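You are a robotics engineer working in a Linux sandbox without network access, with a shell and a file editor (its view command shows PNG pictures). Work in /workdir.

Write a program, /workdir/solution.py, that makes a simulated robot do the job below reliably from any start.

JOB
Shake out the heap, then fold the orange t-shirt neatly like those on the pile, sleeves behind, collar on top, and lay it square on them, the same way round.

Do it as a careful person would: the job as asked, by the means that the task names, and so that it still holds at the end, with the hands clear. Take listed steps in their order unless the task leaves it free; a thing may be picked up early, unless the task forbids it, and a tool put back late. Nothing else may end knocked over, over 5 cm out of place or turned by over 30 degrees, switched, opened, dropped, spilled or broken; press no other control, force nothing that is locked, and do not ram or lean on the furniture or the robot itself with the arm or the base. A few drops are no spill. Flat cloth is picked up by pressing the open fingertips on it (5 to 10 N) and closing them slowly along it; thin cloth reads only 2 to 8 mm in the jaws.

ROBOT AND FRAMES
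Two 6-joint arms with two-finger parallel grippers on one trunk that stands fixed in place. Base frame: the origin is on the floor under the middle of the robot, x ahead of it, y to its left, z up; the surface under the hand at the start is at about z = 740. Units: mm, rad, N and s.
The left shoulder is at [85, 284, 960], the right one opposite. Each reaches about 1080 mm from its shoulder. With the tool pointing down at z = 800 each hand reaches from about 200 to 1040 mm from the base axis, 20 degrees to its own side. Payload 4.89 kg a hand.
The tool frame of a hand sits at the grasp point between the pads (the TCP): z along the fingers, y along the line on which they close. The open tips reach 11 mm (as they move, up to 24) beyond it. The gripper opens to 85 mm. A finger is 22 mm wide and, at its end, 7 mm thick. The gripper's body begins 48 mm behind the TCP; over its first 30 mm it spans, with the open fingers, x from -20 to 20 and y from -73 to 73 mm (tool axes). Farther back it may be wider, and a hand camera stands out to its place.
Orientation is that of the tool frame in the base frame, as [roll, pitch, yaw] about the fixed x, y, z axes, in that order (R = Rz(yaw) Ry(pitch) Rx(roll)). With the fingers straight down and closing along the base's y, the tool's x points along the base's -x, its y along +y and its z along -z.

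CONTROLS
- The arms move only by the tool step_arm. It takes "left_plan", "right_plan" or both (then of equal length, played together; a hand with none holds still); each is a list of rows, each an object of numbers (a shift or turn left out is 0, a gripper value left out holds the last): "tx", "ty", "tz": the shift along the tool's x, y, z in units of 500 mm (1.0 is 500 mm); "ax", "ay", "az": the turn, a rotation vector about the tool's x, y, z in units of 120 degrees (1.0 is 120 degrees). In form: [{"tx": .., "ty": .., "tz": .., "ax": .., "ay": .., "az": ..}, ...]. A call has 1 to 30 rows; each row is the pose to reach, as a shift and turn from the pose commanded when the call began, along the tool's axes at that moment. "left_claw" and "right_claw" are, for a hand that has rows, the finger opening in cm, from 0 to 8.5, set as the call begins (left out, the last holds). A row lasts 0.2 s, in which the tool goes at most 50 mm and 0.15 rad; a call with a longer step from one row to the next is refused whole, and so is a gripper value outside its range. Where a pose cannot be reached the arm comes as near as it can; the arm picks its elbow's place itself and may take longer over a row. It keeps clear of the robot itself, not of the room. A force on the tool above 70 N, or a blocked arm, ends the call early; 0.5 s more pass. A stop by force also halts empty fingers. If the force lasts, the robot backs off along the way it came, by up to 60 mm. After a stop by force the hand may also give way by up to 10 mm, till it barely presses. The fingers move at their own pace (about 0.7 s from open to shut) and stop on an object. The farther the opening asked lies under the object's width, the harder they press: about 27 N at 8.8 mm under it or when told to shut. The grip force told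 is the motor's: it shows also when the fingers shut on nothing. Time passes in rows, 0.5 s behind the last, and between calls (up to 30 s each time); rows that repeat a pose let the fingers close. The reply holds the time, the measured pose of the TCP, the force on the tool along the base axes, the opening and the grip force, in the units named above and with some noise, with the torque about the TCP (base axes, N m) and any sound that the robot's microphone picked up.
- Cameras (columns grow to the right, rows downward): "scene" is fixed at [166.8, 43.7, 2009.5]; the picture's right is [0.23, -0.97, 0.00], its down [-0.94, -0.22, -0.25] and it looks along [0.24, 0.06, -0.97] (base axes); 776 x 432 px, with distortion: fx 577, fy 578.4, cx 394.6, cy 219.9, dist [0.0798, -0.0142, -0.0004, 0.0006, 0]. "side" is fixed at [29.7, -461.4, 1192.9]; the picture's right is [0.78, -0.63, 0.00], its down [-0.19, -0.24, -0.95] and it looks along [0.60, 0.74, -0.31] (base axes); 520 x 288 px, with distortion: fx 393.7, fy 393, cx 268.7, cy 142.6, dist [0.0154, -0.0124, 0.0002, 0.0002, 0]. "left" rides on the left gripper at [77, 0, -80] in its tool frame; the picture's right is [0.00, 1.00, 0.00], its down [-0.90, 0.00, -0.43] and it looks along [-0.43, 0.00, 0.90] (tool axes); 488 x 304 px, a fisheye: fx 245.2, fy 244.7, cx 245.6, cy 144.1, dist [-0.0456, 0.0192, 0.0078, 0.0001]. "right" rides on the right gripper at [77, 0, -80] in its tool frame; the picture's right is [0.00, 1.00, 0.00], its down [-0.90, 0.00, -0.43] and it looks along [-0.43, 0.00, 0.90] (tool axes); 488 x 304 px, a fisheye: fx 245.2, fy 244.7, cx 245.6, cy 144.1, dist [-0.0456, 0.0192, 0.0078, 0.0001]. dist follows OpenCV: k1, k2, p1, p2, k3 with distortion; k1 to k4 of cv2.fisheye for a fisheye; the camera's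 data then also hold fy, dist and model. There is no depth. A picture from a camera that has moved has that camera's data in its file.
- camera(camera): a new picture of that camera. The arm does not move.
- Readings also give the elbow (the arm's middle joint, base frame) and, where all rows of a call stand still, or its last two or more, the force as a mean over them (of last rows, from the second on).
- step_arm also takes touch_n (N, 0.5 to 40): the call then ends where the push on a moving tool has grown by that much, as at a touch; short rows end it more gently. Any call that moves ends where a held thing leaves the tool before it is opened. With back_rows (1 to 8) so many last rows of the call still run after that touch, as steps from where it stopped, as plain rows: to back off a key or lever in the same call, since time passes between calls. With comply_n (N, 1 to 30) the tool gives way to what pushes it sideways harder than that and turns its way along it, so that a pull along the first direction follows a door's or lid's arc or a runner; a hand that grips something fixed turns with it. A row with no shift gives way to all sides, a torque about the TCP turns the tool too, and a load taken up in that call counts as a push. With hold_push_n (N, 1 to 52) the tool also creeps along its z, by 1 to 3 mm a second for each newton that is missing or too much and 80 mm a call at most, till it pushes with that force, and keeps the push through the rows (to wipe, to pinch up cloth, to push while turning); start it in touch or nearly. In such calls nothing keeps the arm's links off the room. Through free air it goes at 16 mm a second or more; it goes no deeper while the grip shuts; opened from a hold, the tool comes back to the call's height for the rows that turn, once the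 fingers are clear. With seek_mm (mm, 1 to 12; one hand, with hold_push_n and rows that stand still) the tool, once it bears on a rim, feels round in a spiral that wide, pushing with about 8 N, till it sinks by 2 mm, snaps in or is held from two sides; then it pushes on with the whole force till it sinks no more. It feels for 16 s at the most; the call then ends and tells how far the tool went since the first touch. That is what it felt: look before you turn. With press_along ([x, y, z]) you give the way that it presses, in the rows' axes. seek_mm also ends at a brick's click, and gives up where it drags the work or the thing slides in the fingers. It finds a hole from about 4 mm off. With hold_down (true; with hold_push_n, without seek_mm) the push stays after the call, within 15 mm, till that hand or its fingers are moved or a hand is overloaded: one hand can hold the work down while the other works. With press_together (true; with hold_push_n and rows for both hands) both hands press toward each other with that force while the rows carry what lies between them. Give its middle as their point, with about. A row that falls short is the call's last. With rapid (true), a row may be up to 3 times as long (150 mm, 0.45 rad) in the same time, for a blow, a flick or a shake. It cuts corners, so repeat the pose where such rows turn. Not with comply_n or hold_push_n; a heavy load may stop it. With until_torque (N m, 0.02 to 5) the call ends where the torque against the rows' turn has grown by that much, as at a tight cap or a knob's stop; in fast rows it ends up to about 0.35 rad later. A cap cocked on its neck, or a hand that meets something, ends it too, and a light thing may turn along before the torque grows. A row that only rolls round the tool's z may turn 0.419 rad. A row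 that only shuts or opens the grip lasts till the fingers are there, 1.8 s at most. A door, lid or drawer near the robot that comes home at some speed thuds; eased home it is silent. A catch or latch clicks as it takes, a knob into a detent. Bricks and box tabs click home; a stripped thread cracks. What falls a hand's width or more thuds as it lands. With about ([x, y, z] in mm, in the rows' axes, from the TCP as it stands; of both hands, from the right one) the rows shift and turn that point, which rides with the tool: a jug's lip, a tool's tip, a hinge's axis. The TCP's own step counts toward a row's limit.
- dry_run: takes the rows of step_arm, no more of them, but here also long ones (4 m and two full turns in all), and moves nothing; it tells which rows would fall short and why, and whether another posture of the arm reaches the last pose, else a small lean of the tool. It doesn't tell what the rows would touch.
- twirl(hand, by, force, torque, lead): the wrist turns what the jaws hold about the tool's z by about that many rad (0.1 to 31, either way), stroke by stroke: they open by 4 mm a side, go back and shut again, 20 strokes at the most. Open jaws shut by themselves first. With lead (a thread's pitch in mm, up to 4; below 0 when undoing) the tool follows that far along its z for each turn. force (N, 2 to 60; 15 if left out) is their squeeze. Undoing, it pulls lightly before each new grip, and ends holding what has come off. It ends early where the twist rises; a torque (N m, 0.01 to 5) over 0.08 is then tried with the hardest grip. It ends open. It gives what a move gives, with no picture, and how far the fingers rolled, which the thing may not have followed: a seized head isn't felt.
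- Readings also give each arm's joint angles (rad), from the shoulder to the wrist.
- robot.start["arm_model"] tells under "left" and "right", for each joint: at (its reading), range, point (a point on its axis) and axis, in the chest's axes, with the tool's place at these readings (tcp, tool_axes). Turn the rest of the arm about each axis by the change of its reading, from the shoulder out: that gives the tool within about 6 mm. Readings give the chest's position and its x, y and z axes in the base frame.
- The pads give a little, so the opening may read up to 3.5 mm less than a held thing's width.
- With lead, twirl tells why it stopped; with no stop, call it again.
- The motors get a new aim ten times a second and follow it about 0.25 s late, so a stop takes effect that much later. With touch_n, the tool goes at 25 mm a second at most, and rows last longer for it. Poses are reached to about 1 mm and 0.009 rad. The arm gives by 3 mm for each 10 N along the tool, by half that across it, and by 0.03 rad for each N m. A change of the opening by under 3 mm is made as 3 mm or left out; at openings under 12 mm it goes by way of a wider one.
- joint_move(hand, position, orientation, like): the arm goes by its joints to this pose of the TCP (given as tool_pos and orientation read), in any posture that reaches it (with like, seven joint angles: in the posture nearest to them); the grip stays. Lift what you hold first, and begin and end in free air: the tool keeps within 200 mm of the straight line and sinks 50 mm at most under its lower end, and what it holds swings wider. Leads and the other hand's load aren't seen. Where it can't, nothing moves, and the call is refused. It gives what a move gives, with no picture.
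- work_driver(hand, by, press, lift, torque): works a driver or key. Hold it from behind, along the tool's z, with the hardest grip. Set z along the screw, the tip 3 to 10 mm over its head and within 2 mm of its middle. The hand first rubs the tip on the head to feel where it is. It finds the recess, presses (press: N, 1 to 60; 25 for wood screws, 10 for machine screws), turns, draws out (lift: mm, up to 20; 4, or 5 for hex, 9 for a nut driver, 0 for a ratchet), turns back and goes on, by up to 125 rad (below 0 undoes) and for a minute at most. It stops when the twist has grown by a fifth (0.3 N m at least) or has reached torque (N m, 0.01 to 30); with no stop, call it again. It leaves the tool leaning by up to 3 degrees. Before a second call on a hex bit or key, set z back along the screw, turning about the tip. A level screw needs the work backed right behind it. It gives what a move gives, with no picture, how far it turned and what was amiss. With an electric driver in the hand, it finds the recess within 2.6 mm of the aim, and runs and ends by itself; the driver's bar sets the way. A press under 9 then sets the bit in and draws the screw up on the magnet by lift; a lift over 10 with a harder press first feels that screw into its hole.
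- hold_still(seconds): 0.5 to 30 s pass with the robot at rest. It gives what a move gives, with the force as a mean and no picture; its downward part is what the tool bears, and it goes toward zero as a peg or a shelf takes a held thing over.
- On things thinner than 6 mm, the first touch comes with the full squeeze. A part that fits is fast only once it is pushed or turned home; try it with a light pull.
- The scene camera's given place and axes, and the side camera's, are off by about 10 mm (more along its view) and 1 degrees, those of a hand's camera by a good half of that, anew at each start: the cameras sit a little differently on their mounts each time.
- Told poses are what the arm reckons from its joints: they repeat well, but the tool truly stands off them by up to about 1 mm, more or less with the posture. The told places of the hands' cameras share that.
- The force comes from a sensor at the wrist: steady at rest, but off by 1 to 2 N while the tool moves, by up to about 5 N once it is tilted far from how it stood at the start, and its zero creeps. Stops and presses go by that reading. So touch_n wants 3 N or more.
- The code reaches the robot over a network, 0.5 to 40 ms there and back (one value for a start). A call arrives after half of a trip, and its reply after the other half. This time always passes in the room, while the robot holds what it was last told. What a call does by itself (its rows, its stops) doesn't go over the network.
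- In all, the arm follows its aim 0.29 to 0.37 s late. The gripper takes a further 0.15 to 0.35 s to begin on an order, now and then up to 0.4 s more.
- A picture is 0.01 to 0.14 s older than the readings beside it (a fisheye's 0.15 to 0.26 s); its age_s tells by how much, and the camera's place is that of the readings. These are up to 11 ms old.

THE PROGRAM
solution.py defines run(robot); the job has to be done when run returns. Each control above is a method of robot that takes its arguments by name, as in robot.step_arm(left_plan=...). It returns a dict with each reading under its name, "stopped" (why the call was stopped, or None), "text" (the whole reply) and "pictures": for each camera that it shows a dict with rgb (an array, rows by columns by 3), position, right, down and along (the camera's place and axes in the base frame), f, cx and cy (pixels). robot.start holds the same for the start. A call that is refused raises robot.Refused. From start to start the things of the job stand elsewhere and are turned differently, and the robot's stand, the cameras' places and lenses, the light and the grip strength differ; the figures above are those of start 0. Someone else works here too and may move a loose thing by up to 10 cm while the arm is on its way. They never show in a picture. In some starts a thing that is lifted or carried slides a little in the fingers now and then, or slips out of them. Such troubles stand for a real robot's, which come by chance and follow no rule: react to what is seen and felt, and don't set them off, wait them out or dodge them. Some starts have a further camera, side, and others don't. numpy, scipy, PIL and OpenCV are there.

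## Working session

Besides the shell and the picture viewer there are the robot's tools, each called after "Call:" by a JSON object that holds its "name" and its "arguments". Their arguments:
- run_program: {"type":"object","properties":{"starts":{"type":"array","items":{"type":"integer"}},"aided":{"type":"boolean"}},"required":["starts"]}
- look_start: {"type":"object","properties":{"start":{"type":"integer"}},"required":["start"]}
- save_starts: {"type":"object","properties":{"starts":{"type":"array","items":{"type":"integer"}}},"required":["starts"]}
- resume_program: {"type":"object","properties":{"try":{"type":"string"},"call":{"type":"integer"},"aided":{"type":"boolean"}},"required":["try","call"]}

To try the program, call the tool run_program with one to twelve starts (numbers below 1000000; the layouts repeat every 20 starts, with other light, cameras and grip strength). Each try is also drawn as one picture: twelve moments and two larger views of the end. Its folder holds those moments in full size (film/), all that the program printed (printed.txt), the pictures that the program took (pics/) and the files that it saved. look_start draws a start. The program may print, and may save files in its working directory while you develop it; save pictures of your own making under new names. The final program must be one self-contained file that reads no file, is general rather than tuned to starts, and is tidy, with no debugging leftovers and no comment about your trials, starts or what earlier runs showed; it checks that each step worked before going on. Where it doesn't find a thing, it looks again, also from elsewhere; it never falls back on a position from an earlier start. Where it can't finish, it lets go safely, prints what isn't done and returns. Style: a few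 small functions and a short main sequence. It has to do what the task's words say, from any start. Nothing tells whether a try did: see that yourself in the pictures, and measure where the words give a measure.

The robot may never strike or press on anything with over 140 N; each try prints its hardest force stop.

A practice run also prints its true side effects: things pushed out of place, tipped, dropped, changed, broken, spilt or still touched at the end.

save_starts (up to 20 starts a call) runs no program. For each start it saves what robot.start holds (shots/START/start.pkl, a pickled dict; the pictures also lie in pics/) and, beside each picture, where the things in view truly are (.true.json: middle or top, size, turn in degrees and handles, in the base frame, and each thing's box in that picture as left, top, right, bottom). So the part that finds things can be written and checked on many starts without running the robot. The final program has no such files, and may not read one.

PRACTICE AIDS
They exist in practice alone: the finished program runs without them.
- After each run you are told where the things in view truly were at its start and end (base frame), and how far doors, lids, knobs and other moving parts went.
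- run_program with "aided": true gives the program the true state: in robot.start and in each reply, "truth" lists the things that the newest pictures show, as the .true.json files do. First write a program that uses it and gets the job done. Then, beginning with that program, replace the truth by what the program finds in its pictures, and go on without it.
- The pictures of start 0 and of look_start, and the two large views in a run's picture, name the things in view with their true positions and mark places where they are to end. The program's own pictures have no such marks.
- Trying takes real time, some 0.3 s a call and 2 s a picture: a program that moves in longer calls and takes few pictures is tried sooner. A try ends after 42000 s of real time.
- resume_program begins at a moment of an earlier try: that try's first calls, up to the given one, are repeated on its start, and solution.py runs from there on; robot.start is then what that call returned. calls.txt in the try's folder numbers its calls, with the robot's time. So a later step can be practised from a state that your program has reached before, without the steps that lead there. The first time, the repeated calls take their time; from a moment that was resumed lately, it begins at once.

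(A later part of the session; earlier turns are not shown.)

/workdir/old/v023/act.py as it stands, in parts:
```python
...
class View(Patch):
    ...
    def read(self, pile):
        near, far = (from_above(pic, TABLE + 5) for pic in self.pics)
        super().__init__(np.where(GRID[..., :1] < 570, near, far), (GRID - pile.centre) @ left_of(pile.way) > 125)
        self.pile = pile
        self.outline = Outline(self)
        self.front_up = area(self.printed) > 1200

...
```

```bash
cd /workdir && cat lib.py vis.py
```

```text
"""Shakes out a t-shirt, folds it in half, and makes both side folds while laying it on the pile."""
import time  # DEBUG
from contextlib import suppress
from itertools import takewhile

import cv2
import numpy as np
from scipy import ndimage
from scipy.optimize import least_squares
from scipy.spatial import cKDTree
from scipy.spatial.transform import Rotation as Rot

HANDS = ("left", "right")
SIDE = {"left": 1, "right": -1}
DOWN = np.diag([-1.0, 1.0, -1.0])
TABLE = 740.0


class Setback(Exception):
    """A step did not work."""


class NotInView(Setback):
    """The cloth that was looked for is not in the picture."""


# ---------------------------------------------------------------- geometry

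def turned(angle):
    c, s = np.cos(np.radians(angle)), np.sin(np.radians(angle))
    return np.array([[c, -s], [s, c]])


def heading(way):
    return np.degrees(np.arctan2(way[..., 1], way[..., 0]))


def unit(way):
    return way / (np.linalg.norm(way, axis=-1, keepdims=True) + 1e-9)


def left_of(way):
    return np.array([-way[1], way[0]])


def nearest_turn(angle, to, period):
    return to + (angle - to + period / 2) % period - period / 2


def pose(x, y, z, yaw=0.0, lean=0.0, roll=0.0):
    """Fingers down; yaw turns the hand, then lean tips the fingers forward and roll to the left (degrees)."""
    return np.array([x, y, z, yaw, lean, roll], float)


def axes_of(p):
    return Rot.from_euler("zyx", [p[3], -p[4], p[5]], degrees=True).as_matrix() @ DOWN


def tool(yaw=0.0, lean=0.0, roll=0.0):  # DEBUG
    return axes_of(pose(0, 0, 0, yaw, lean, roll))  # DEBUG


# ---------------------------------------------------------------- the robot

class Bot:
    def __init__(self, robot):
        self.robot, self.last = robot, robot.start
        self.mount = np.zeros(6)
        self.t0 = time.time()  # DEBUG

    def at(self, hand):
        turn = Rot.from_euler("xyz", self.last[hand + "_orientation"]) * Rot.from_matrix(DOWN)
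        yaw, lean, roll = turn.as_euler("zyx", degrees=True)
        return pose(*self.last[hand + "_tool_pos"], nearest_turn(yaw, -45 * SIDE[hand], 360), -lean, roll)

    def holds(self, hand, least=1.0):
        return least <= self.last[hand + "_grip_width"] < 20

    def play(self, paths, claw=None, **options):
        """paths: for each hand that moves, one pose a row."""
        for first in range(0, len(next(iter(paths.values()))), 30):
            args = dict(options)
            for hand, path in paths.items():
                start = self.at(hand)
                back = axes_of(start).T
                rows = [(*back @ (p[:3] - start[:3]) / 500, *Rot.from_matrix(back @ axes_of(p)).as_rotvec(degrees=True) / 120)
                        for p in path[first:first + 30]]
                args[hand + "_plan"] = [dict(zip(("tx", "ty", "tz", "ax", "ay", "az"), map(float, row))) for row in rows]
                if claw is not None:
                    args[hand + "_claw"] = claw / 10
            try:
                self.last = self.robot.step_arm(**args)
            except self.robot.Refused as refusal:
                raise Setback(f"a move was refused ({refusal})")
            self.log(f"step {len(rows)} {claw} {options}")  # DEBUG
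            if self.last["stopped"]:
                break

    def move(self, step=110.0, claw=None, wait=0, touch_n=None, **goals):
        """goals: for each hand a pose or a list of poses; the hands pass theirs together, step mm a row at most."""
        corners = np.stack([np.vstack([self.at(hand), goal]) for hand, goal in goals.items()], axis=1)
        rows = []
        for a, b in zip(corners, corners[1:]):
            need = max(np.linalg.norm((b - a)[:, :3], axis=1).max() / step, np.abs(b - a)[:, 3:].sum(1).max() / 22)
            rows += list(np.linspace(a, b, int(need) + 2)[1:])
        rows += rows[-1:] * wait
        self.play(dict(zip(goals, np.swapaxes(rows, 0, 1))), claw, **({"touch_n": touch_n} if touch_n else {"rapid": True}))
        if not touch_n and any(np.linalg.norm((self.at(hand) - goal)[:3]) > 20 for hand, goal in zip(goals, rows[-1])):
            self.note("SHORT", np.round(rows[-1]).tolist(), self.last["text"].replace("\n", " ")[-500:])  # DEBUG
            raise Setback(self.last["stopped"] or "an arm stopped short")

    def hold(self, hands, rows=1, claw=None, **options):
        self.play({hand: [self.at(hand)] * rows for hand in hands}, claw, **options)

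    def look(self, place):
        """A picture that the right hand's camera takes from that pose."""
        self.move(wait=1, claw=85, left=PARK["left"], right=place)
        reply = self.robot.camera(camera="right")
        self.last = {**self.last, **reply}  # DEBUG
        self.log("camera")  # DEBUG
        return remount(reply["pictures"]["right"], self.mount)

    # DEBUG BEGIN
    def snap(self, cam):
        try:
            return self.robot.camera(camera=cam)["pictures"][cam]
        except self.robot.Refused:
            return self.snap("scene")

    def log(self, what):
        r = self.last
        s = f"[{time.time()-self.t0:6.1f}s t={r['t']:.1f}] {what} {(r['stopped'] or '')[:90]}"
        for h in HANDS:
            s += f" | {h[0]} {np.round(self.at(h)).astype(int).tolist()} F{np.round(r[h+'_ft_force'],1).tolist()} w{r[h+'_grip_width']}"
        t = self.truth()
        if t:
            s += f"\n       C{np.array(t['own_corners']).astype(int).tolist()} N{np.array(t['neck']).astype(int).tolist()} open {t['lies_open']} top {t['top_z']}"
        self.note(s)

    def truth(self):
        for t in self.last.get("truth", []) or []:
            if t.get("name") == "orange t-shirt":
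                return t

    def note(self, *s):
        with open("log.txt", "a") as f:
            print(*s, file=f)

    def keep(self, **kw):
        import pickle
        kw.update(truth=self.truth(), things=self.last.get("truth"), t=self.last["t"], mount=self.mount)
        with open("ev.pkl", "ab") as f:
            pickle.dump(kw, f)
    # DEBUG END


# ---------------------------------------------------------------- seeing

CELL = 2.0
GRID = np.stack(np.meshgrid(940 - CELL * np.arange(360), 590 - CELL * np.arange(590), indexing="ij"), -1)


def cell(places):
    return (GRID[0, 0] - np.asarray(places, float)) / CELL


def sample(image, places):
    return ndimage.map_coordinates(image, np.moveaxis(cell(places), -1, 0), order=1, cval=-1)


def area(mask):
    return mask.sum() * CELL ** 2


def camera_axes(pic):
    return np.array([pic["right"], pic["down"], pic["along"]], float).T


def remount(pic, error):
    """The picture with its camera shifted (mm) and turned (rad) on its mount."""
    axes = camera_axes(pic)
    right, down, along = (axes @ Rot.from_rotvec(error[3:]).as_matrix()).T
    return {**pic, "position": pic["position"] + axes @ error[:3], "right": right, "down": down, "along": along}


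def project(pic, points):
    """Pixels of base-frame points in a fisheye picture."""
    x, y, z = np.moveaxis((points - np.asarray(pic["position"])) @ camera_axes(pic), -1, 0)
    r = np.hypot(x, y) + 1e-9
    t = np.minimum(np.arctan2(r, z), 1.4)
    g = t * (1 + sum(k * t ** (2 * i + 2) for i, k in enumerate(pic["dist"]))) / r
    return np.stack([x * g * pic["f"] + pic["cx"], y * g * pic["fy"] + pic["cy"]], -1)


def from_above(pic, z):
    """The picture redrawn on the grid, for things at height z."""
    uv = project(pic, np.dstack([GRID, np.full(GRID.shape[:2], z)])).astype(np.float32)
    return cv2.remap(np.ascontiguousarray(pic["rgb"]), uv, None, cv2.INTER_CUBIC).astype(np.float32)


def orange(rgb):
    r, g, b = np.moveaxis(cv2.GaussianBlur(rgb, (0, 0), 0.7), -1, 0)
    return (r - b > 0.36 * r + 4) & (r > 1.12 * g)


def largest(mask):
    labels, n = ndimage.label(mask)
    return labels == 1 + np.argmax(np.bincount(labels.ravel())[1:]) if n else mask


def rim(mask):
    """Points round the mask's edge and the outward normals there."""
    ring = max(cv2.findContours(mask.astype(np.uint8), cv2.RETR_EXTERNAL, cv2.CHAIN_APPROX_NONE)[0], key=len)[:, 0]
    points = ndimage.gaussian_filter1d(GRID[ring[:, 1], ring[:, 0]], 1.5, axis=0, mode="wrap")
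    normals = unit(np.roll(points, -3, 0) - np.roll(points, 3, 0))[:, ::-1] * (1, -1)
    normals *= np.sign(np.sum(normals * (points - points.mean(0))))
    return points + normals * CELL / 2, normals


def square_to(normals, way):
    """Of the four directions that the edges with these normals mostly face, the one nearest to way."""
    angle = np.angle(np.exp(4j * np.radians(heading(normals))).sum(), deg=True) / 4
    return turned(nearest_turn(angle, heading(way), 90))[:, 0]


class Patch:
    """The largest piece of orange cloth within a region. The print on it is a white emblem with lettering below:
    emblem is the middle of the white part, and up the way from the lettering to it. Either is None if it does not show."""

    def __init__(self, rgb, region=True):
        cloth = orange(rgb) & region
        self.mask = ndimage.binary_fill_holes(ndimage.binary_closing(largest(cloth), iterations=3))
        if area(self.mask) < 18000:
            raise NotInView("no shirt is in view")
        self.points = GRID[self.mask]
        self.edge, self.outward = rim(self.mask)
        self.depth = np.where(self.mask, ndimage.distance_transform_edt(self.mask) - 0.5, -0.5) * CELL
        self.printed = (self.depth > 4) & ~cloth
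        white = largest(self.printed & (rgb[..., 2] > 0.9 * np.median(rgb[self.mask, 0])))
        lettering = self.printed & ~ndimage.binary_dilation(white, iterations=4)
        self.emblem = GRID[white].mean(0) if area(white) > (700 if area(lettering) > 2200 else 2500) else None
        self.up = unit(self.emblem - np.median(GRID[lettering], 0)) if self.emblem is not None and area(lettering) > 1700 else None
        self.areas = area(white), area(lettering)  # DEBUG

    def covers(self, places):
        return sample(self.depth, places) > 0

    def extent(self, start, way):
        """How far the cloth goes on from start."""
        return np.argmin(self.covers(start + np.arange(500)[:, None] * way))


def mount_error(sightings):
    """How the hand's camera sits on its mount, from pictures of one fixed point; also gives that point."""
    pixels = [project(pic, p) for pic, p in sightings]
    spread = np.array([4, 4, 4, 0.008, 0.008, 0.008])

    def misfit(v):
        off = [(project(remount(pic, v[:6] * spread), v[6:]) - uv) / 0.4 for (pic, _), uv in zip(sightings, pixels)]
        return np.concatenate(off + [v[:6]])

    best = least_squares(misfit, np.append(np.zeros(6), sightings[0][1]), loss="soft_l1").x
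    return best[:6] * spread, best[6:]


# The flat shirt in its own axes: u across from the middle, v down from the top of the collar.
HALF_OUTLINE = (("collar", 0, 13), ("collar", 30, 10), ("shoulder", 55, -2), ("shoulder", 68, 8), ("sleeve", 150, 39), ("sleeve", 273, 112),
                ("sleeve", 222, 208), ("armpit", 172, 200), ("side", 172, 255), ("hem", 172, 481), ("", 0, 481))
EMBLEM = np.array([0.0, 137.0])


def sample_outline():
    points, normals, parts = [], [], []
    for (part, *a), (_, *b) in zip(HALF_OUTLINE, HALF_OUTLINE[1:]):
        edge = np.subtract(b, a)
        count = max(1, round(np.linalg.norm(edge) / 9))
        for share in (np.arange(count) + 0.5) / count:
            for side in (1, -1):
                points.append((a + share * edge) * (side, 1))
                normals.append(-left_of(unit(edge)) * (side, 1))
                parts.append(part + "+-"[side < 0])
    return np.array(points), np.array(normals), np.array(parts)


class Outline:
    """The flat shirt's outline fitted to the edge of the cloth."""
    points, normals, parts = sample_outline()

    def __init__(self, patch):
        self.edge, self.outward, self.emblem = patch.edge, patch.outward, patch.emblem
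        self.tree = cKDTree(np.hstack([self.edge, 25 * self.outward]))
        if self.emblem is None:
            anchors = np.flatnonzero(abs(self.points[:, 1] - 285) > 175)[::5]
            pairs = [(heading(n) - heading(self.normals[k]), self.points[k], p) for p, n in zip(self.edge[::7], self.outward[::7]) for k in anchors]
        else:
            angles = np.arange(0, 360, 4) if patch.up is None else heading(patch.up) + 90 + np.arange(-30, 31, 3)
            pairs = [(angle, EMBLEM, self.emblem) for angle in angles]
        guesses = np.array([np.vstack([turned(angle).T, p - turned(angle) @ own]) for angle, own, p in pairs])
        weight = np.where(self.points[:, 1] < 210, 1.0, 0.5)
        best = np.argsort(-self.agreement(guesses, 20)[0] @ weight)[:20]
        fits = np.array([self.refine(guess) for guess in guesses[best]])
        self.map = fits[np.argmax(self.agreement(fits, 10)[0] @ weight)]
        self.agrees = self.agreement(self.map, 13)[0]

    def agreement(self, maps, within):
        at = self.points @ maps[..., :2, :] + maps[..., 2:, :]
        gap, nearest = self.tree.query(np.concatenate([at, 25 * self.normals @ maps[..., :2, :]], -1), distance_upper_bound=3 * within)
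        return np.exp(-np.minimum(gap / within, 3) ** 2), np.minimum(nearest, len(self.edge) - 1)

    def refine(self, guess):
        """Closest-point fit of a turn, a shift and a little strain."""
        rows = np.column_stack([self.points, np.ones(len(self.points))])
        for within in (25, 25, 20, 20, 15, 15, 12, 12):
            weight, nearest = self.agreement(guess, within)
            u, _, vt = np.linalg.svd(guess[:2])
            n = self.outward[nearest]
            lhs = [(rows[:, :, None] * n[:, None, :]).reshape(-1, 6) * weight[:, None], np.diag([300, 300, 300, 300, 0.1, 0.1])]
            rhs = [np.sum(n * self.edge[nearest], 1) * weight, 300 * (u @ vt).ravel(), 0.1 * guess[2]]
            if self.emblem is not None:
                lhs.append(2 * np.kron([*EMBLEM, 1], np.eye(2)))
                rhs.append(2 * self.emblem)
            guess = np.linalg.lstsq(np.vstack(lhs), np.concatenate(rhs), rcond=None)[0].reshape(3, 2)
        return guess

    def shows(self, *parts):
        """How well these parts agree, from 0 to 1, on the shirt's worse side."""
        return min(self.agrees[np.isin(self.parts, [part + side for part in parts])].mean() for side in "+-")

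    def place(self, u, v):
        return np.array([u, v, 1.0]) @ self.map
```

```bash
cd /workdir && cat act.py
```

```text
# ---------------------------------------------------------------- looking round

PARK = {"left": pose(480, 360, 1200), "right": pose(480, -300, 1150)}
OVER_PILE = (pose(520, -300, 1130, 0, -15), pose(580, -260, 1120), pose(440, -200, 1200, 0, -10))
MIDDLE = 90.0


def in_reach(hand, x, y, margin=0):
    """Whether the hand gets down to the bench there, clear of its front edge and the side walls."""
    return (x > 258 + margin) & (abs(y) < 405 - margin) & (np.hypot(x - 85, y - 284 * SIDE[hand]) < 805 - margin)


class Pile:
    """The folded shirts: the middle, size and height of the top one, and the way its collar points."""

    def __init__(self, top):
        self.top, self.laid_on = top, False

    def find(self, bot):
        for place in OVER_PILE:
            with suppress(Setback):
                pic = bot.look(place)
                patch = Patch(from_above(pic, self.top), GRID[..., 1] < -120)
                if patch.emblem is None or np.ptp(patch.edge, axis=0).max() > 300:
                    continue
                self.way = square_to(patch.outward, patch.points.mean(0) - GRID[patch.printed].mean(0))
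                self.axes = turned(heading(self.way))
                low, high = np.percentile(patch.edge @ self.axes, (5, 95), axis=0)
                self.centre, self.size = self.axes @ (low + high) / 2, high - low
                bot.keep(tag="pile", pile=pic)  # DEBUG
                bot.note("PILE", np.round(self.centre), round(heading(self.way), 1), np.round(self.size), round(self.top))  # DEBUG
                return self
        raise Setback("the pile is not in view")

    def own(self, places):
        """Places as (towards the collar, to the left) from the pile's middle."""
        return (places - self.centre) @ self.axes

    def beyond(self, places):
        return (abs(self.own(places)) - self.size / 2).max(-1)


def survey(bot):
    """Finds the pile, and from pictures of its print how high it is and how the hand's camera sits on its mount."""
    top = TABLE + 66
    x, y = Pile(top).find(bot).centre
    sightings = []
    for place in (pose(-40, 40, 175), pose(0, 0, 205, 70), pose(50, 75, 285, 140), pose(90, 155, 275, 70), pose(0, 0, 225), pose(0, 85, 215, -80),
                  pose(100, 100, 385, -80, 0, 15), pose(-70, 220, 225, -30, 10), pose(0, 425, 325, 0, -12)):
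        with suppress(Setback):
            pic = bot.look(place + pose(np.clip(x, 450, 500), max(y, -335), top))
            emblem = Patch(from_above(pic, top), np.linalg.norm(GRID - (x, y), axis=-1) < 120).emblem
            if emblem is not None:
                sightings.append((pic, np.append(emblem, top)))
    if len(sightings) < 5:
        raise Setback("the pile's print was seen too seldom")
    bot.mount, emblem = mount_error(sightings)
    bot.note("CAL", len(sightings), np.round(bot.mount, 5).tolist(), np.round(emblem))  # DEBUG
    return Pile(emblem[2]).find(bot)


class View(Patch):
    """The cloth on the bench beside the pile, from above."""

    def __init__(self, pics, pile):
        self.pics = pics  # DEBUG
        near, far = (from_above(pic, TABLE + 5) for pic in pics)
        super().__init__(np.where(GRID[..., :1] < 570, near, far), (pile.own(GRID)[..., 1] > 0) & (pile.beyond(GRID) > 22))
        self.pile = pile
        self.outline = Outline(self)
        self.front_up = area(self.printed) > 1200
        self.reachable = self.points[in_reach("left", *self.points.T, margin=15)]
        if not len(self.reachable):
            raise Setback("the shirt is out of reach")

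    def tip(self, direction):
        """Where to pinch the cloth's farthest corner in that direction, and the way that corner points."""
        points = self.reachable
        reach = points @ direction
        end = points[reach > reach.max() - 3].mean(0)
        way = unit(end - points[np.linalg.norm(points - end, axis=1) < 45].mean(0))
        return end - 20 * way, way

    def ends(self):
        """The two corners that lie farthest apart, the left one first."""
        ways = turned(np.arange(30, 150, 3))[:, 0].T
        way = ways[np.argmax(np.ptp(self.edge @ ways.T, axis=0))]
        return self.tip(way), self.tip(-way)

    def grip(self, target, way):
        """The place by the target, on an edge that faces that way, where both fingertips find cloth as they close along the edge."""
        along, across = np.mgrid[-70:2, -100:101].reshape(2, -1, 1)
        spots = target + along * way + across * left_of(way)
        depth = np.minimum(*(sample(self.depth, spots + s * left_of(way)) for s in (17, -17)))
        return spots[np.argmin((4 * along ** 2 + across ** 2)[:, 0] + 1e4 * np.maximum(7 - depth, 0))]

    def hold_turn(self):
        """The turn of the line between the hands at which the left hand is on the shirt's own right side."""
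        return nearest_turn(heading(self.outline.map[0]) - (90 if self.front_up else 270), 0, 360)

    def halved(self):
        """If the shirt lies well folded in half: the middle of the crease, the way to the collar, and the length."""
        if self.emblem is None:
            return None
        up = square_to(self.outward[self.edge[:, 0] < self.emblem[0] - 70], np.array([1, 0]))
        spots = [self.emblem + u * left_of(up) for u in (100, 0, -100)]
        below, above = (np.array([self.extent(spot, way) for spot in spots]) for way in (-up, up))
        flanks = [self.extent(self.emblem - 70 * up, s * left_of(up)) for s in (1, -1)]
        self.shape = (round(heading(up)), below.tolist(), above.tolist(), np.array(flanks).tolist())  # DEBUG
        if abs(heading(up)) < 15 and np.all(abs(below - 105) < 18) and np.all(abs(above - 134) < 19) and min(flanks) > 150:
            return self.emblem - below.mean() * up, up, below.mean() + max(above.mean(), EMBLEM[1])


def view_bench(bot, pile):
    """None if no cloth is found there, even on a second look."""
    for roll in (0, 25):
        with suppress(NotInView):
            return View([bot.look(pose(470, MIDDLE, 1130, 0, -12, roll)), bot.look(pose(640, MIDDLE, 1100, 0, 0, roll))], pile)


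def lies_neatly(bot, pile):
    """Whether nothing sticks out over the pile's edges, and the shirt lies square with its print in the middle."""
    patch = Patch(from_above(bot.look(OVER_PILE[0]), pile.top + 20))
    if patch.emblem is None:
        return False
    along, across = pile.own(patch.emblem)
    askew = heading(square_to(patch.outward, pile.way) @ pile.axes)
    bot.note("NEAT", np.round([pile.beyond(patch.edge).max(), along, across, askew, *patch.areas]).tolist(), np.round([pile.own(patch.edge).max(0) - pile.size / 2, -pile.own(patch.edge).min(0) - pile.size / 2]).tolist())  # DEBUG
    return pile.beyond(patch.edge).max() < 22 and abs(along + 16) < 20 and abs(across) < 18 and abs(askew) < 6


# ---------------------------------------------------------------- handling cloth

PINCH = TABLE + 27


def shifted(p, z=0.0, back=0.0):
    """The pose z mm higher and back mm back along the fingers."""
    return p + np.append((0, 0, z) - back * axes_of(p)[:, 2], (0, 0, 0))


def at_least(p, z):
    return shifted(p, max(0, z - p[2]))


def raised(bot, hands, z):
    return {hand: at_least(bot.at(hand), z) for hand in hands}


def abreast(x, y, z, span, turn=0.0, lean=0.0, roll=0.0, twist=0.0):
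    """Poses of both hands, span mm apart round (x, y), on a line turned from the robot's y; twist turns their cameras outwards."""
    half = turned(turn) @ (0, span / 2)
    return {hand: pose(x + s * half[0], y + s * half[1], z, turn - s * twist, lean, roll) for hand, s in SIDE.items()}


def through(*stages):
    return {hand: [stage[hand] for stage in stages] for hand in stages[0]}


def apart(bot):
    return np.linalg.norm((bot.at("left") - bot.at("right"))[:3])


def check_grip(bot, hands):
    if not all(map(bot.holds, hands)):
        raise Setback("the cloth slipped from the fingers")


def carry(bot, **options):
    bot.move(**options)
    check_grip(bot, [hand for hand in HANDS if hand in options])


def press_and_close(bot, hands, force):
    bot.hold(hands, 2, hold_push_n=force)
    bot.hold(hands, 1, claw=0, hold_push_n=force)


def pinch(bot, opening, force=6, least=1.8, **spots):
    """Presses the open fingertips on the cloth and closes them along it, on least mm or more. The nearer hand goes in first."""
    bot.keep(tag="pinch", at={h: (v[:2], v[3]) for h, v in spots.items()})  # DEBUG
    if not all(in_reach(hand, *spot[:2]) for hand, spot in spots.items()):
        raise Setback("the cloth is out of reach there")
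    bot.move(right=PARK["right"])
    for hand, spot in sorted(spots.items(), key=lambda item: item[1][0]):
        aside = np.concatenate([[max(spot[0], 400), 0.7 * PARK[hand][1]], shifted(spot, 180)[2:]])
        bot.move(claw=opening, **{hand: [aside, shifted(spot, 85), shifted(spot, 45)]})
    bot.move(step=25, **spots)
    press_and_close(bot, spots, force)
    if not all(bot.holds(hand, least) for hand in spots):
        let_go(bot, list(spots), opening)
        raise Setback("the fingers caught too little cloth")


def let_go(bot, hands, opening=30):
    """Opens the fingers and draws them out. Where one arm reaches over the other, it leaves first."""
    bot.hold(hands, 1, claw=opening)
    with suppress(Setback):
        bot.move(**{hand: shifted(bot.at(hand), back=70) for hand in hands})
    if len(hands) == 2 and abs(bot.at("left") - bot.at("right"))[0] > 120:
        near, far = sorted(HANDS, key=lambda hand: bot.at(hand)[0])
        bot.move(**{far: [shifted(bot.at(far), 90), pose(620, PARK[far][1], 1100)]})
        bot.move(**{near: [pose(420, 0.7 * PARK[near][1], max(930, bot.at(near)[2])), PARK[near]]})


def shake(bot, hands):
    bot.play({hand: [shifted(bot.at(hand), z) for z in (-90, -90, 20, 20, -90, -90, 20, 20, 0)] for hand in hands}, rapid=True)
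    check_grip(bot, hands)


def stretch(bot, most):
    """Draws the hands apart until the cloth between them is taut, by most mm at most. Gives their distance."""
    way = np.append(unit((bot.at("left") - bot.at("right"))[:3]), (0, 0, 0))
    before = apart(bot)  # DEBUG
    carry(bot, step=20, touch_n=3, **{hand: bot.at(hand) + SIDE[hand] * way * most / 2 for hand in HANDS})
    bot.note("stretched", round(before), round(apart(bot)))  # DEBUG
    return apart(bot)


def put_down(bot):
    """Frees the hands: whatever they hold, one of them lifts it clear and lays it on the middle of the bench."""
    holding = [hand for hand in HANDS if bot.holds(hand)][-1:]
    for hand in HANDS:
        if hand not in holding:
            with suppress(Setback):
                bot.hold([hand], 1, claw=40)
                bot.move(**{hand: [at_least(bot.at(hand), 950), PARK[hand]]})
    for hand in holding:
        x, y = np.clip(bot.at(hand)[:2], (400, -330), (560, 330))
        with suppress(Setback):
            bot.move(step=70, **{hand: [pose(x, y, max(bot.at(hand)[2], 1050 if y * SIDE[hand] < 0 else 1300), 0, 15), pose(480, MIDDLE, 1250, 0, 20, -25 * SIDE[hand])]})
        with suppress(Setback):
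            bot.move(step=70, **{hand: pose(520, MIDDLE, TABLE + 100)})
        with suppress(Setback):
            let_go(bot, [hand], 50)


# ---------------------------------------------------------------- shaking out

def across(hand, way, about):
    """Yaw at which the fingers close square to way."""
    return nearest_turn(heading(way), np.clip(about, *sorted((-85 * SIDE[hand], 20 * SIDE[hand]))), 180)


def shake_and_trail(bot):
    """The left hand shakes the cloth and trails it over the bench, so that its lowest corner ends at the far left."""
    carry(bot, **through(raised(bot, ["left"], 950), {"left": pose(640, 340, 1410, -90, 45)}))
    shake(bot, ["left"])
    carry(bot, step=70, left=[pose(690, 360, 1350, -95, 40), pose(510, 95, 1125, -105, 20), pose(345, -135, PINCH + 8, -120)])
    let_go(bot, ["left"])


def lift_heap(bot, view):
    """Closes the fingers on the top of the heap, lower each time until they hold."""
    x, y = view.reachable.mean(0)
    bot.move(right=PARK["right"])
    bot.move(claw=35, left=[pose(x, y, TABLE + 250, -90), pose(x, y, TABLE + 130, -90)])
    for height in (66, 48, 32):
        bot.move(step=25, claw=35, wait=2, left=pose(x, y, TABLE + height, -90))
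        bot.hold(["left"], 1, claw=0)
        if bot.holds("left", 1.8):
            return shake_and_trail(bot)
    raise Setback("the fingers missed the heap")


def hang_by(bot, spot, way):
    pinch(bot, 30, left=pose(*spot, PINCH, across("left", way, -90)))
    shake_and_trail(bot)


def hang_by_left_end(bot, view):
    hang_by(bot, *view.ends()[0])


def hang_by_far_corner(bot, view):
    """Takes the far corner of the cloth's blunter end, where the sleeves are likely to be."""
    y = view.points[:, 1]
    side = 1 if np.sum(y > y.max() - 50) > np.sum(y < y.min() + 50) else -1
    hang_by(bot, *view.tip(unit(np.array([1, side]))))


def spread_by_ends(bot, view):
    """Takes both ends, draws the cloth taut between them, shakes it and lays it towards the robot."""
    (left, left_way), (right, right_way) = view.ends()
    turn = heading(left - right) - 90
    pinch(bot, 35, left=pose(*left, PINCH, across("left", left_way, turn - 90)), right=pose(*right, PINCH, across("right", right_way, turn + 90)))
    span = min(apart(bot) - 10, 535)
    carry(bot, **through(raised(bot, HANDS, 900), abreast(600, MIDDLE, 1250, span, lean=25, twist=90)))
    span = stretch(bot, 560 - span) - 15
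    carry(bot, **abreast(600, MIDDLE, 1250, span, lean=25, twist=90))
    shake(bot, HANDS)
    carry(bot, step=70, **through(abreast(760, MIDDLE, 1150, span, lean=35, twist=90), abreast(370, MIDDLE, PINCH + 7, span, twist=90)))
    let_go(bot, HANDS)


def hang_by_edge(bot, view, u, v):
    """Pinches the edge at v, u to both sides of the middle, and shakes the shirt out. Gives the span, and whether it hangs the right way round."""
    outline, turn = view.outline, view.hold_turn()
    right_way_round = abs(turn) < 112
    turn = turn if right_way_round else nearest_turn(turn, 0, 180)
    way = unit(outline.map[1]) * np.sign(v - EMBLEM[1])
    left, right = sorted((view.grip(outline.place(s, v), way) for s in (u, -u)), key=lambda spot: -spot @ turned(turn)[:, 1])
    if np.linalg.norm(left - right) < 210:
        raise Setback("too little of the edge shows")
    pinch(bot, 28, left=pose(*left, PINCH, turn), right=pose(*right, PINCH, turn))
    span = apart(bot)
    midway = ((left + right) / 2 + (520, MIDDLE)) / 2
    carry(bot, **through(raised(bot, HANDS, 880), abreast(*midway, 1000, span, 0.67 * turn), abreast(520, MIDDLE, 1150, span, 0.33 * turn, 10), abreast(520, MIDDLE, 1340, span, lean=20)))
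    span = stretch(bot, 60) - 6
    carry(bot, **abreast(520, MIDDLE, 1340, span, lean=20))
    shake(bot, HANDS)
    return span, right_way_round


def lay_sideways(bot, span):
    """A quarter turn, after which the hands can take the shirt the other way round."""
    carry(bot, step=70, wait=4, **through(abreast(480, 0, 1320, span, -45, 15, -15), abreast(470, -130, 1290, span, -90, 15, -30)))
    carry(bot, step=60, **through(abreast(470, -115, 1235, span, -90, 15, -30), abreast(480, 360, PINCH + 8, span, -90, 0, 15)))


def lay_by_shoulders(bot, view):
    span, right_way_round = hang_by_edge(bot, view, 125, 30)
    if right_way_round:
        carry(bot, step=60, **through(abreast(275, MIDDLE, 1260, span), abreast(275, MIDDLE, 1200, span), abreast(775, MIDDLE, PINCH + 5, span, lean=-10)))
    else:
        lay_sideways(bot, span)
    let_go(bot, HANDS)


def lay_by_hem(bot, view):
    span, right_way_round = hang_by_edge(bot, view, 145, 481)
    if right_way_round:
        carry(bot, step=60, **through(abreast(690, MIDDLE, 1300, span, lean=40), abreast(820, MIDDLE, 1225, span, lean=48), abreast(315, MIDDLE, PINCH + 5, span, lean=5)))
    else:
        lay_sideways(bot, span)
    let_go(bot, HANDS)


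# ---------------------------------------------------------------- folding

# Where the folded shirt is thickest, in the pile's axes: along both side folds, and most where the right one crosses the crease.
BULGES = np.array([(-85, 80), (0, 82), (70, 82), (70, -82), (0, -82), (-15, -30), (-75, -70), (-85, -50), (-80, -85), (-90, -68)])


def fold_in_half(bot, view):
    """Lifts the shirt by its middle line, so that both halves hang, and lays them down with the collar half on top."""
    turn = view.hold_turn()
    up = turned(turn)[:, 0]
    middle = view.emblem - up * ((view.extent(view.emblem, -up) - EMBLEM[1]) / 2 - 2)
    pinch(bot, 34, 7, **abreast(*middle, PINCH, 270, turn, twist=90))

    def stage(x, lift, lean, pull=15):
        return abreast(x, MIDDLE, PINCH + lift, 270 + pull, 0, lean, twist=90)

    carry(bot, step=60, wait=3, **through(raised(bot, HANDS, 860), stage(725, 300, 15)))
    carry(bot, step=45, **through(stage(715, 245, 20), stage(425, 25, 22, 10), stage(400, 8, 22, 4)))
    let_go(bot, HANDS, 24)


def fold_onto_pile(bot, view):
    """Hangs the halved shirt by its left fold line and lays it on the pile, to the right and back again: both flanks end behind."""
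    crease, up, length = view.halved()
    pat(bot, [crease + 10 * up + u * left_of(up) for u in (-65, -115)], TABLE, heading(up))
    pile = view.pile.find(bot)
    middle = crease + up * length / 2
    along = {"left": length / 2 - 40, "right": 16 - length / 2}
    pinch(bot, 45, 8, 4.5, **{hand: pose(*(middle + along[hand] * up + 103 * left_of(up)), PINCH + 4, heading(up), -12 * SIDE[hand]) for hand in HANDS})
    lean = (pile.centre[0] - 490) / 4

    def stage(centre, way, lean, across, z, rolls, pull=10, skew=0):
        return {hand: pose(*(centre + (along[hand] + s * pull / 2) * way + (across + s * skew) * left_of(way)), z, heading(way), lean + 23 * (s < 0), roll)
                for (hand, s), roll in zip(SIDE.items(), rolls)}

    def over_pile(across, lift, *shape):
        return stage(pile.centre, pile.way, lean, across, pile.top + 22 + lift, *shape)

    carry(bot, step=60, **through(stage(middle, up, -12, -50, 950, (-10, -10)), stage(middle, up, -5, -130, 1200, (-20, -5))))
    carry(bot, step=35, wait=2, **through(over_pile(87, 381, (-30, -5)), over_pile(-21, 286, (-40, -15), 10, 13), over_pile(-107, 209, (-45, -20), 10, 9)))
    carry(bot, step=35, **through(over_pile(-42, 160, (-40, -20)), over_pile(26, 90, (-30, -20)), over_pile(88, 26, (-25, -20), 5), over_pile(101, 18, (-25, -20), 2)))
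    let_go(bot, HANDS, 32)
    pile.laid_on = True
    bot.keep(tag="laid", raw=[bot.look(OVER_PILE[0])])  # DEBUG
    pat(bot, pile.centre + BULGES @ pile.axes.T, pile.top, heading(pile.way) + 90, -20)


def pat(bot, spots, level, yaw, roll=0.0):
    """Flattens folds that lie on that level with the right hand's open fingertips."""
    for spot in spots:
        above, near, below = (pose(*spot, level + z, yaw, 0, roll) for z in (90, 48, 18))
        with suppress(Setback):
            bot.move(step=60, claw=40, right=[at_least(bot.at("right"), level + 90), above, near])
            bot.move(step=20, touch_n=7, right=below)
            bot.hold(["right"])
    with suppress(Setback):
        bot.move(right=shifted(bot.at("right"), 150))


def clear_pile(bot, pile):
    """Takes a shirt that lies badly off the pile again, by a part that hangs over or else by its middle."""
    pile.laid_on = False
    patch = Patch(from_above(bot.look(OVER_PILE[0]), TABLE + 20))
    beside = GRID[(patch.depth > 15) & (pile.beyond(GRID) > 55) & (GRID[..., 0] > 275) & (GRID[..., 1] > -500)]
    for x, y in [*beside[len(beside) // 2:][:1], pile.centre]:
        spot = pose(x, y, PINCH, 90, 0, np.clip((y + 270) / 5, -40, 0))
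        bot.move(claw=40, right=shifted(spot, 130))
        bot.move(step=25, touch_n=4, right=spot)
        press_and_close(bot, ["right"], 6)
        if bot.holds("right"):
            return put_down(bot)
        let_go(bot, ["right"])
    raise Setback("no loose shirt was found on the pile")
```

```bash
cd /workdir && cat e_head.py main.py
```

```text
# DEBUG BEGIN
def see(bot, view, done):
    f = lambda *k: '%d' % (view.outline.shows(*k) * 100)
    (l, _), (r, _) = view.ends()
    s = f"c{f('collar')} s{f('shoulder')} l{f('sleeve')} d{f('side')} h{f('hem')}"
    bot.keep(tag=done[-1].__name__, pics=view.pics, fit=view.outline.map, score=s)
    bot.note("VIEW", len(done), f"t{bot.last['t']:.0f}", done[-1].__name__, s, f"A{area(view.mask)/1000:.0f} P{area(view.printed)/1000:.1f} L{np.linalg.norm(l - r):.0f} turn{view.hold_turn():.0f}", getattr(view, "shape", ""))


def final(bot, pile):
    x, y = pile.centre
    pics = [bot.look(v) for v in (pose(520, -300, 1130, 0, -15), pose(x - 25, -335, 1010), pose(x + 10, -230, 1030, 0, 0, -10))]
    bot.keep(tag="end", raw=pics, pile=(pile.centre, pile.way, pile.top))
    bot.move(**PARK)
# DEBUG END

# ---------------------------------------------------------------- the job

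MOST_STEPS = 70


def next_step(view, done):
    """What to do with the cloth as it lies. A step that has been tried three times of late gives way to a more basic one."""
    shows, size, recent = view.outline.shows, area(view.mask), done[-7:]
    lays = recent.count(lay_by_hem) + recent.count(lay_by_shoulders)
    flat = min(map(shows, ("collar", "shoulder", "side", "hem"))) > 0.8 - 0.05 * lays
    facing_up = view.emblem is not None and abs(view.hold_turn()) < 35
    spread = size > 115000 and view.emblem is not None and done[-1:] in ([lay_by_hem], [lay_by_shoulders])
    hem_free = spread or size > 85000 and shows("hem") > 0.45
    top_free = spread or size > 75000 and shows("collar", "shoulder") > 0.45
    for step, fits in ((fold_onto_pile, view.halved()), (fold_in_half, flat and facing_up), (lay_by_hem, hem_free and done[-1:] != [lay_by_hem]),
                       (lay_by_shoulders, top_free), (lay_by_hem, hem_free)):
        if fits and recent.count(step) < 3:
            return step
    (left, _), (right, _) = view.ends()
    length = np.linalg.norm(left - right)
    hangs = len(list(takewhile(lambda step: step in (hang_by_left_end, hang_by_far_corner), reversed(done))))
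    if length < 280 and lift_heap not in done[-2:]:
        return lift_heap
    if hangs and length > 480 - 25 * hangs:
        return spread_by_ends
    return hang_by_left_end if hangs or done[-1:] == [lift_heap] else hang_by_far_corner


def work(bot):
    """Looks, takes one step and looks again. Gives what is left undone, if anything."""
    pile, done = None, []
    for count in range(MOST_STEPS):
        try:
            bot.pile = pile = pile or survey(bot)  # DEBUG
            pile = pile or survey(bot)
            view = view_bench(bot, pile)
            if view:
                done.append(next_step(view, done))
                see(bot, view, done)  # DEBUG
                done[-1](bot, view)
            elif pile.laid_on and lies_neatly(bot, pile):
                return None
            elif pile.laid_on and count > MOST_STEPS - 15:
                return "the shirt is folded and on the pile, but does not lie neatly"
            elif done[-3:] == [clear_pile] * 3:
                return "the shirt cannot be found"
            else:
                done.append(clear_pile)
                bot.note("CLEAR")  # DEBUG
                clear_pile(bot, pile)
        except Setback as setback:
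            bot.note("SETBACK", setback)  # DEBUG
            put_down(bot)
    return "the shirt does not lie folded on the pile"


def run(robot):
    bot = Bot(robot)
    undone = work(bot)
    final(bot, bot.pile)  # DEBUG
    with suppress(Setback):
        bot.move(**PARK)
    print(f"Not done: {undone}." if undone else "Done: the shirt lies folded on the pile.")
```

View /workdir/view/l.png

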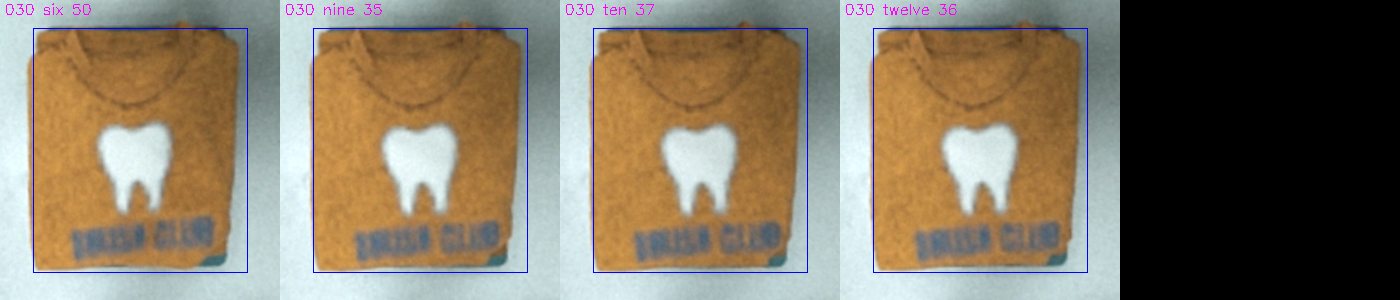

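```bash
cd /workdir && mkdir -p old/v030 && cp lib.py vis.py act.py e_head.py main.py old/v030/ && cat > strip.py <<'E'
import re, ast
src = "".join(open(f).read() for f in ("lib.py", "vis.py", "act.py", "main.py"))
src = re.sub(r"(?ms)^ *# DEBUG BEGIN\n.*?^ *# DEBUG END\n", "", src)
src = "".join(l for l in src.splitlines(True) if not l.rstrip().endswith("# DEBUG"))
src = re.sub(r"\n{4,}", "\n\n\n", src)
src = re.sub(r"\n+(# -{20,})", r"\n\n\n\1", src)
ast.parse(src)
assert "DEBUG" not in src
open("solution.py", "w").write(src)
E
python strip.py && wc solution.py && awk 'length>130{print FILENAME": "FNR": "length}' solution.py | wc -l; awk 'length>130{print FNR": "length": "$0}' solution.py; python -c "import pyflakes" ; python -c "import black"
```

```text
  749  4252 34345 solution.py
21
199: 131:         self.up = unit(self.emblem - np.median(GRID[lettering], 0)) if self.emblem is not None and area(lettering) > 1700 else None
223: 140: HALF_OUTLINE = (("collar", 0, 13), ("collar", 30, 10), ("shoulder", 55, -2), ("shoulder", 68, 8), ("sleeve", 150, 39), ("sleeve", 273, 112),
250: 148:             pairs = [(heading(n) - heading(self.normals[k]), self.points[k], p) for p, n in zip(self.edge[::7], self.outward[::7]) for k in anchors]
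263: 135:         gap, nearest = self.tree.query(np.concatenate([at, 25 * self.normals @ maps[..., :2, :]], -1), distance_upper_bound=3 * within)
334: 146:     for place in (pose(-40, 40, 175), pose(0, 0, 205, 70), pose(50, 75, 285, 140), pose(90, 155, 275, 70), pose(0, 0, 225), pose(0, 85, 215, -80),
375: 133:         """The place by the target, on an edge that faces that way, where both fingertips find cloth as they close along the edge."""
433: 131:     """Poses of both hands, span mm apart round (x, y), on a line turned from the robot's y; twist turns their cameras outwards."""
510: 170:             bot.move(step=70, **{hand: [pose(x, y, max(bot.at(hand)[2], 1050 if y * SIDE[hand] < 0 else 1300), 0, 15), pose(480, MIDDLE, 1250, 0, 20, -25 * SIDE[hand])]})
565: 146:     pinch(bot, 35, left=pose(*left, PINCH, across("left", left_way, turn - 90)), right=pose(*right, PINCH, across("right", right_way, turn + 90)))
571: 136:     carry(bot, step=70, **through(abreast(760, MIDDLE, 1150, span, lean=35, twist=90), abreast(370, MIDDLE, PINCH + 7, span, twist=90)))
576: 147:     """Pinches the edge at v, u to both sides of the middle, and shakes the shirt out. Gives the span, and whether it hangs the right way round."""
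587: 187:     carry(bot, **through(raised(bot, HANDS, 880), abreast(*midway, 1000, span, 0.67 * turn), abreast(520, MIDDLE, 1150, span, 0.33 * turn, 10), abreast(520, MIDDLE, 1340, span, lean=20)))
596: 131:     carry(bot, step=70, wait=4, **through(abreast(480, 0, 1320, span, -45, 15, -15), abreast(470, -130, 1290, span, -90, 15, -30)))
603: 155:         carry(bot, step=60, **through(abreast(275, MIDDLE, 1260, span), abreast(275, MIDDLE, 1200, span), abreast(775, MIDDLE, PINCH + 5, span, lean=-10)))
612: 171:         carry(bot, step=60, **through(abreast(690, MIDDLE, 1300, span, lean=40), abreast(820, MIDDLE, 1225, span, lean=48), abreast(315, MIDDLE, PINCH + 5, span, lean=5)))
640: 132:     """Hangs the halved shirt by its left fold line and lays it on the pile, to the right and back again: both flanks end behind."""
646: 152:     pinch(bot, 45, 8, 4.5, **{hand: pose(*(middle + along[hand] * up + 103 * left_of(up)), PINCH + 4, heading(up), -12 * SIDE[hand]) for hand in HANDS})
650: 155:         return {hand: pose(*(centre + (along[hand] + s * pull / 2) * way + (across + s * skew) * left_of(way)), z, heading(way), lean + 23 * (s < 0), roll)
657: 155:     carry(bot, step=35, wait=2, **through(over_pile(87, 381, (-30, -5)), over_pile(-21, 286, (-40, -15), 10, 13), over_pile(-107, 209, (-45, -20), 10, 9)))
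658: 167:     carry(bot, step=35, **through(over_pile(-42, 160, (-40, -20)), over_pile(26, 90, (-30, -20)), over_pile(88, 26, (-25, -20), 5), over_pile(101, 18, (-25, -20), 2)))
706: 145:     for step, fits in ((fold_onto_pile, view.halved()), (fold_in_half, flat and facing_up), (lay_by_hem, hem_free and done[-1:] != [lay_by_hem]),Traceback (most recent call last):
  File "<string>", line 1, in <module>
    import pyflakes
ModuleNotFoundError: No module named 'pyflakes'
Traceback (most recent call last):
  File "<string>", line 1, in <module>
    import black
ModuleNotFoundError: No module named 'black'
```

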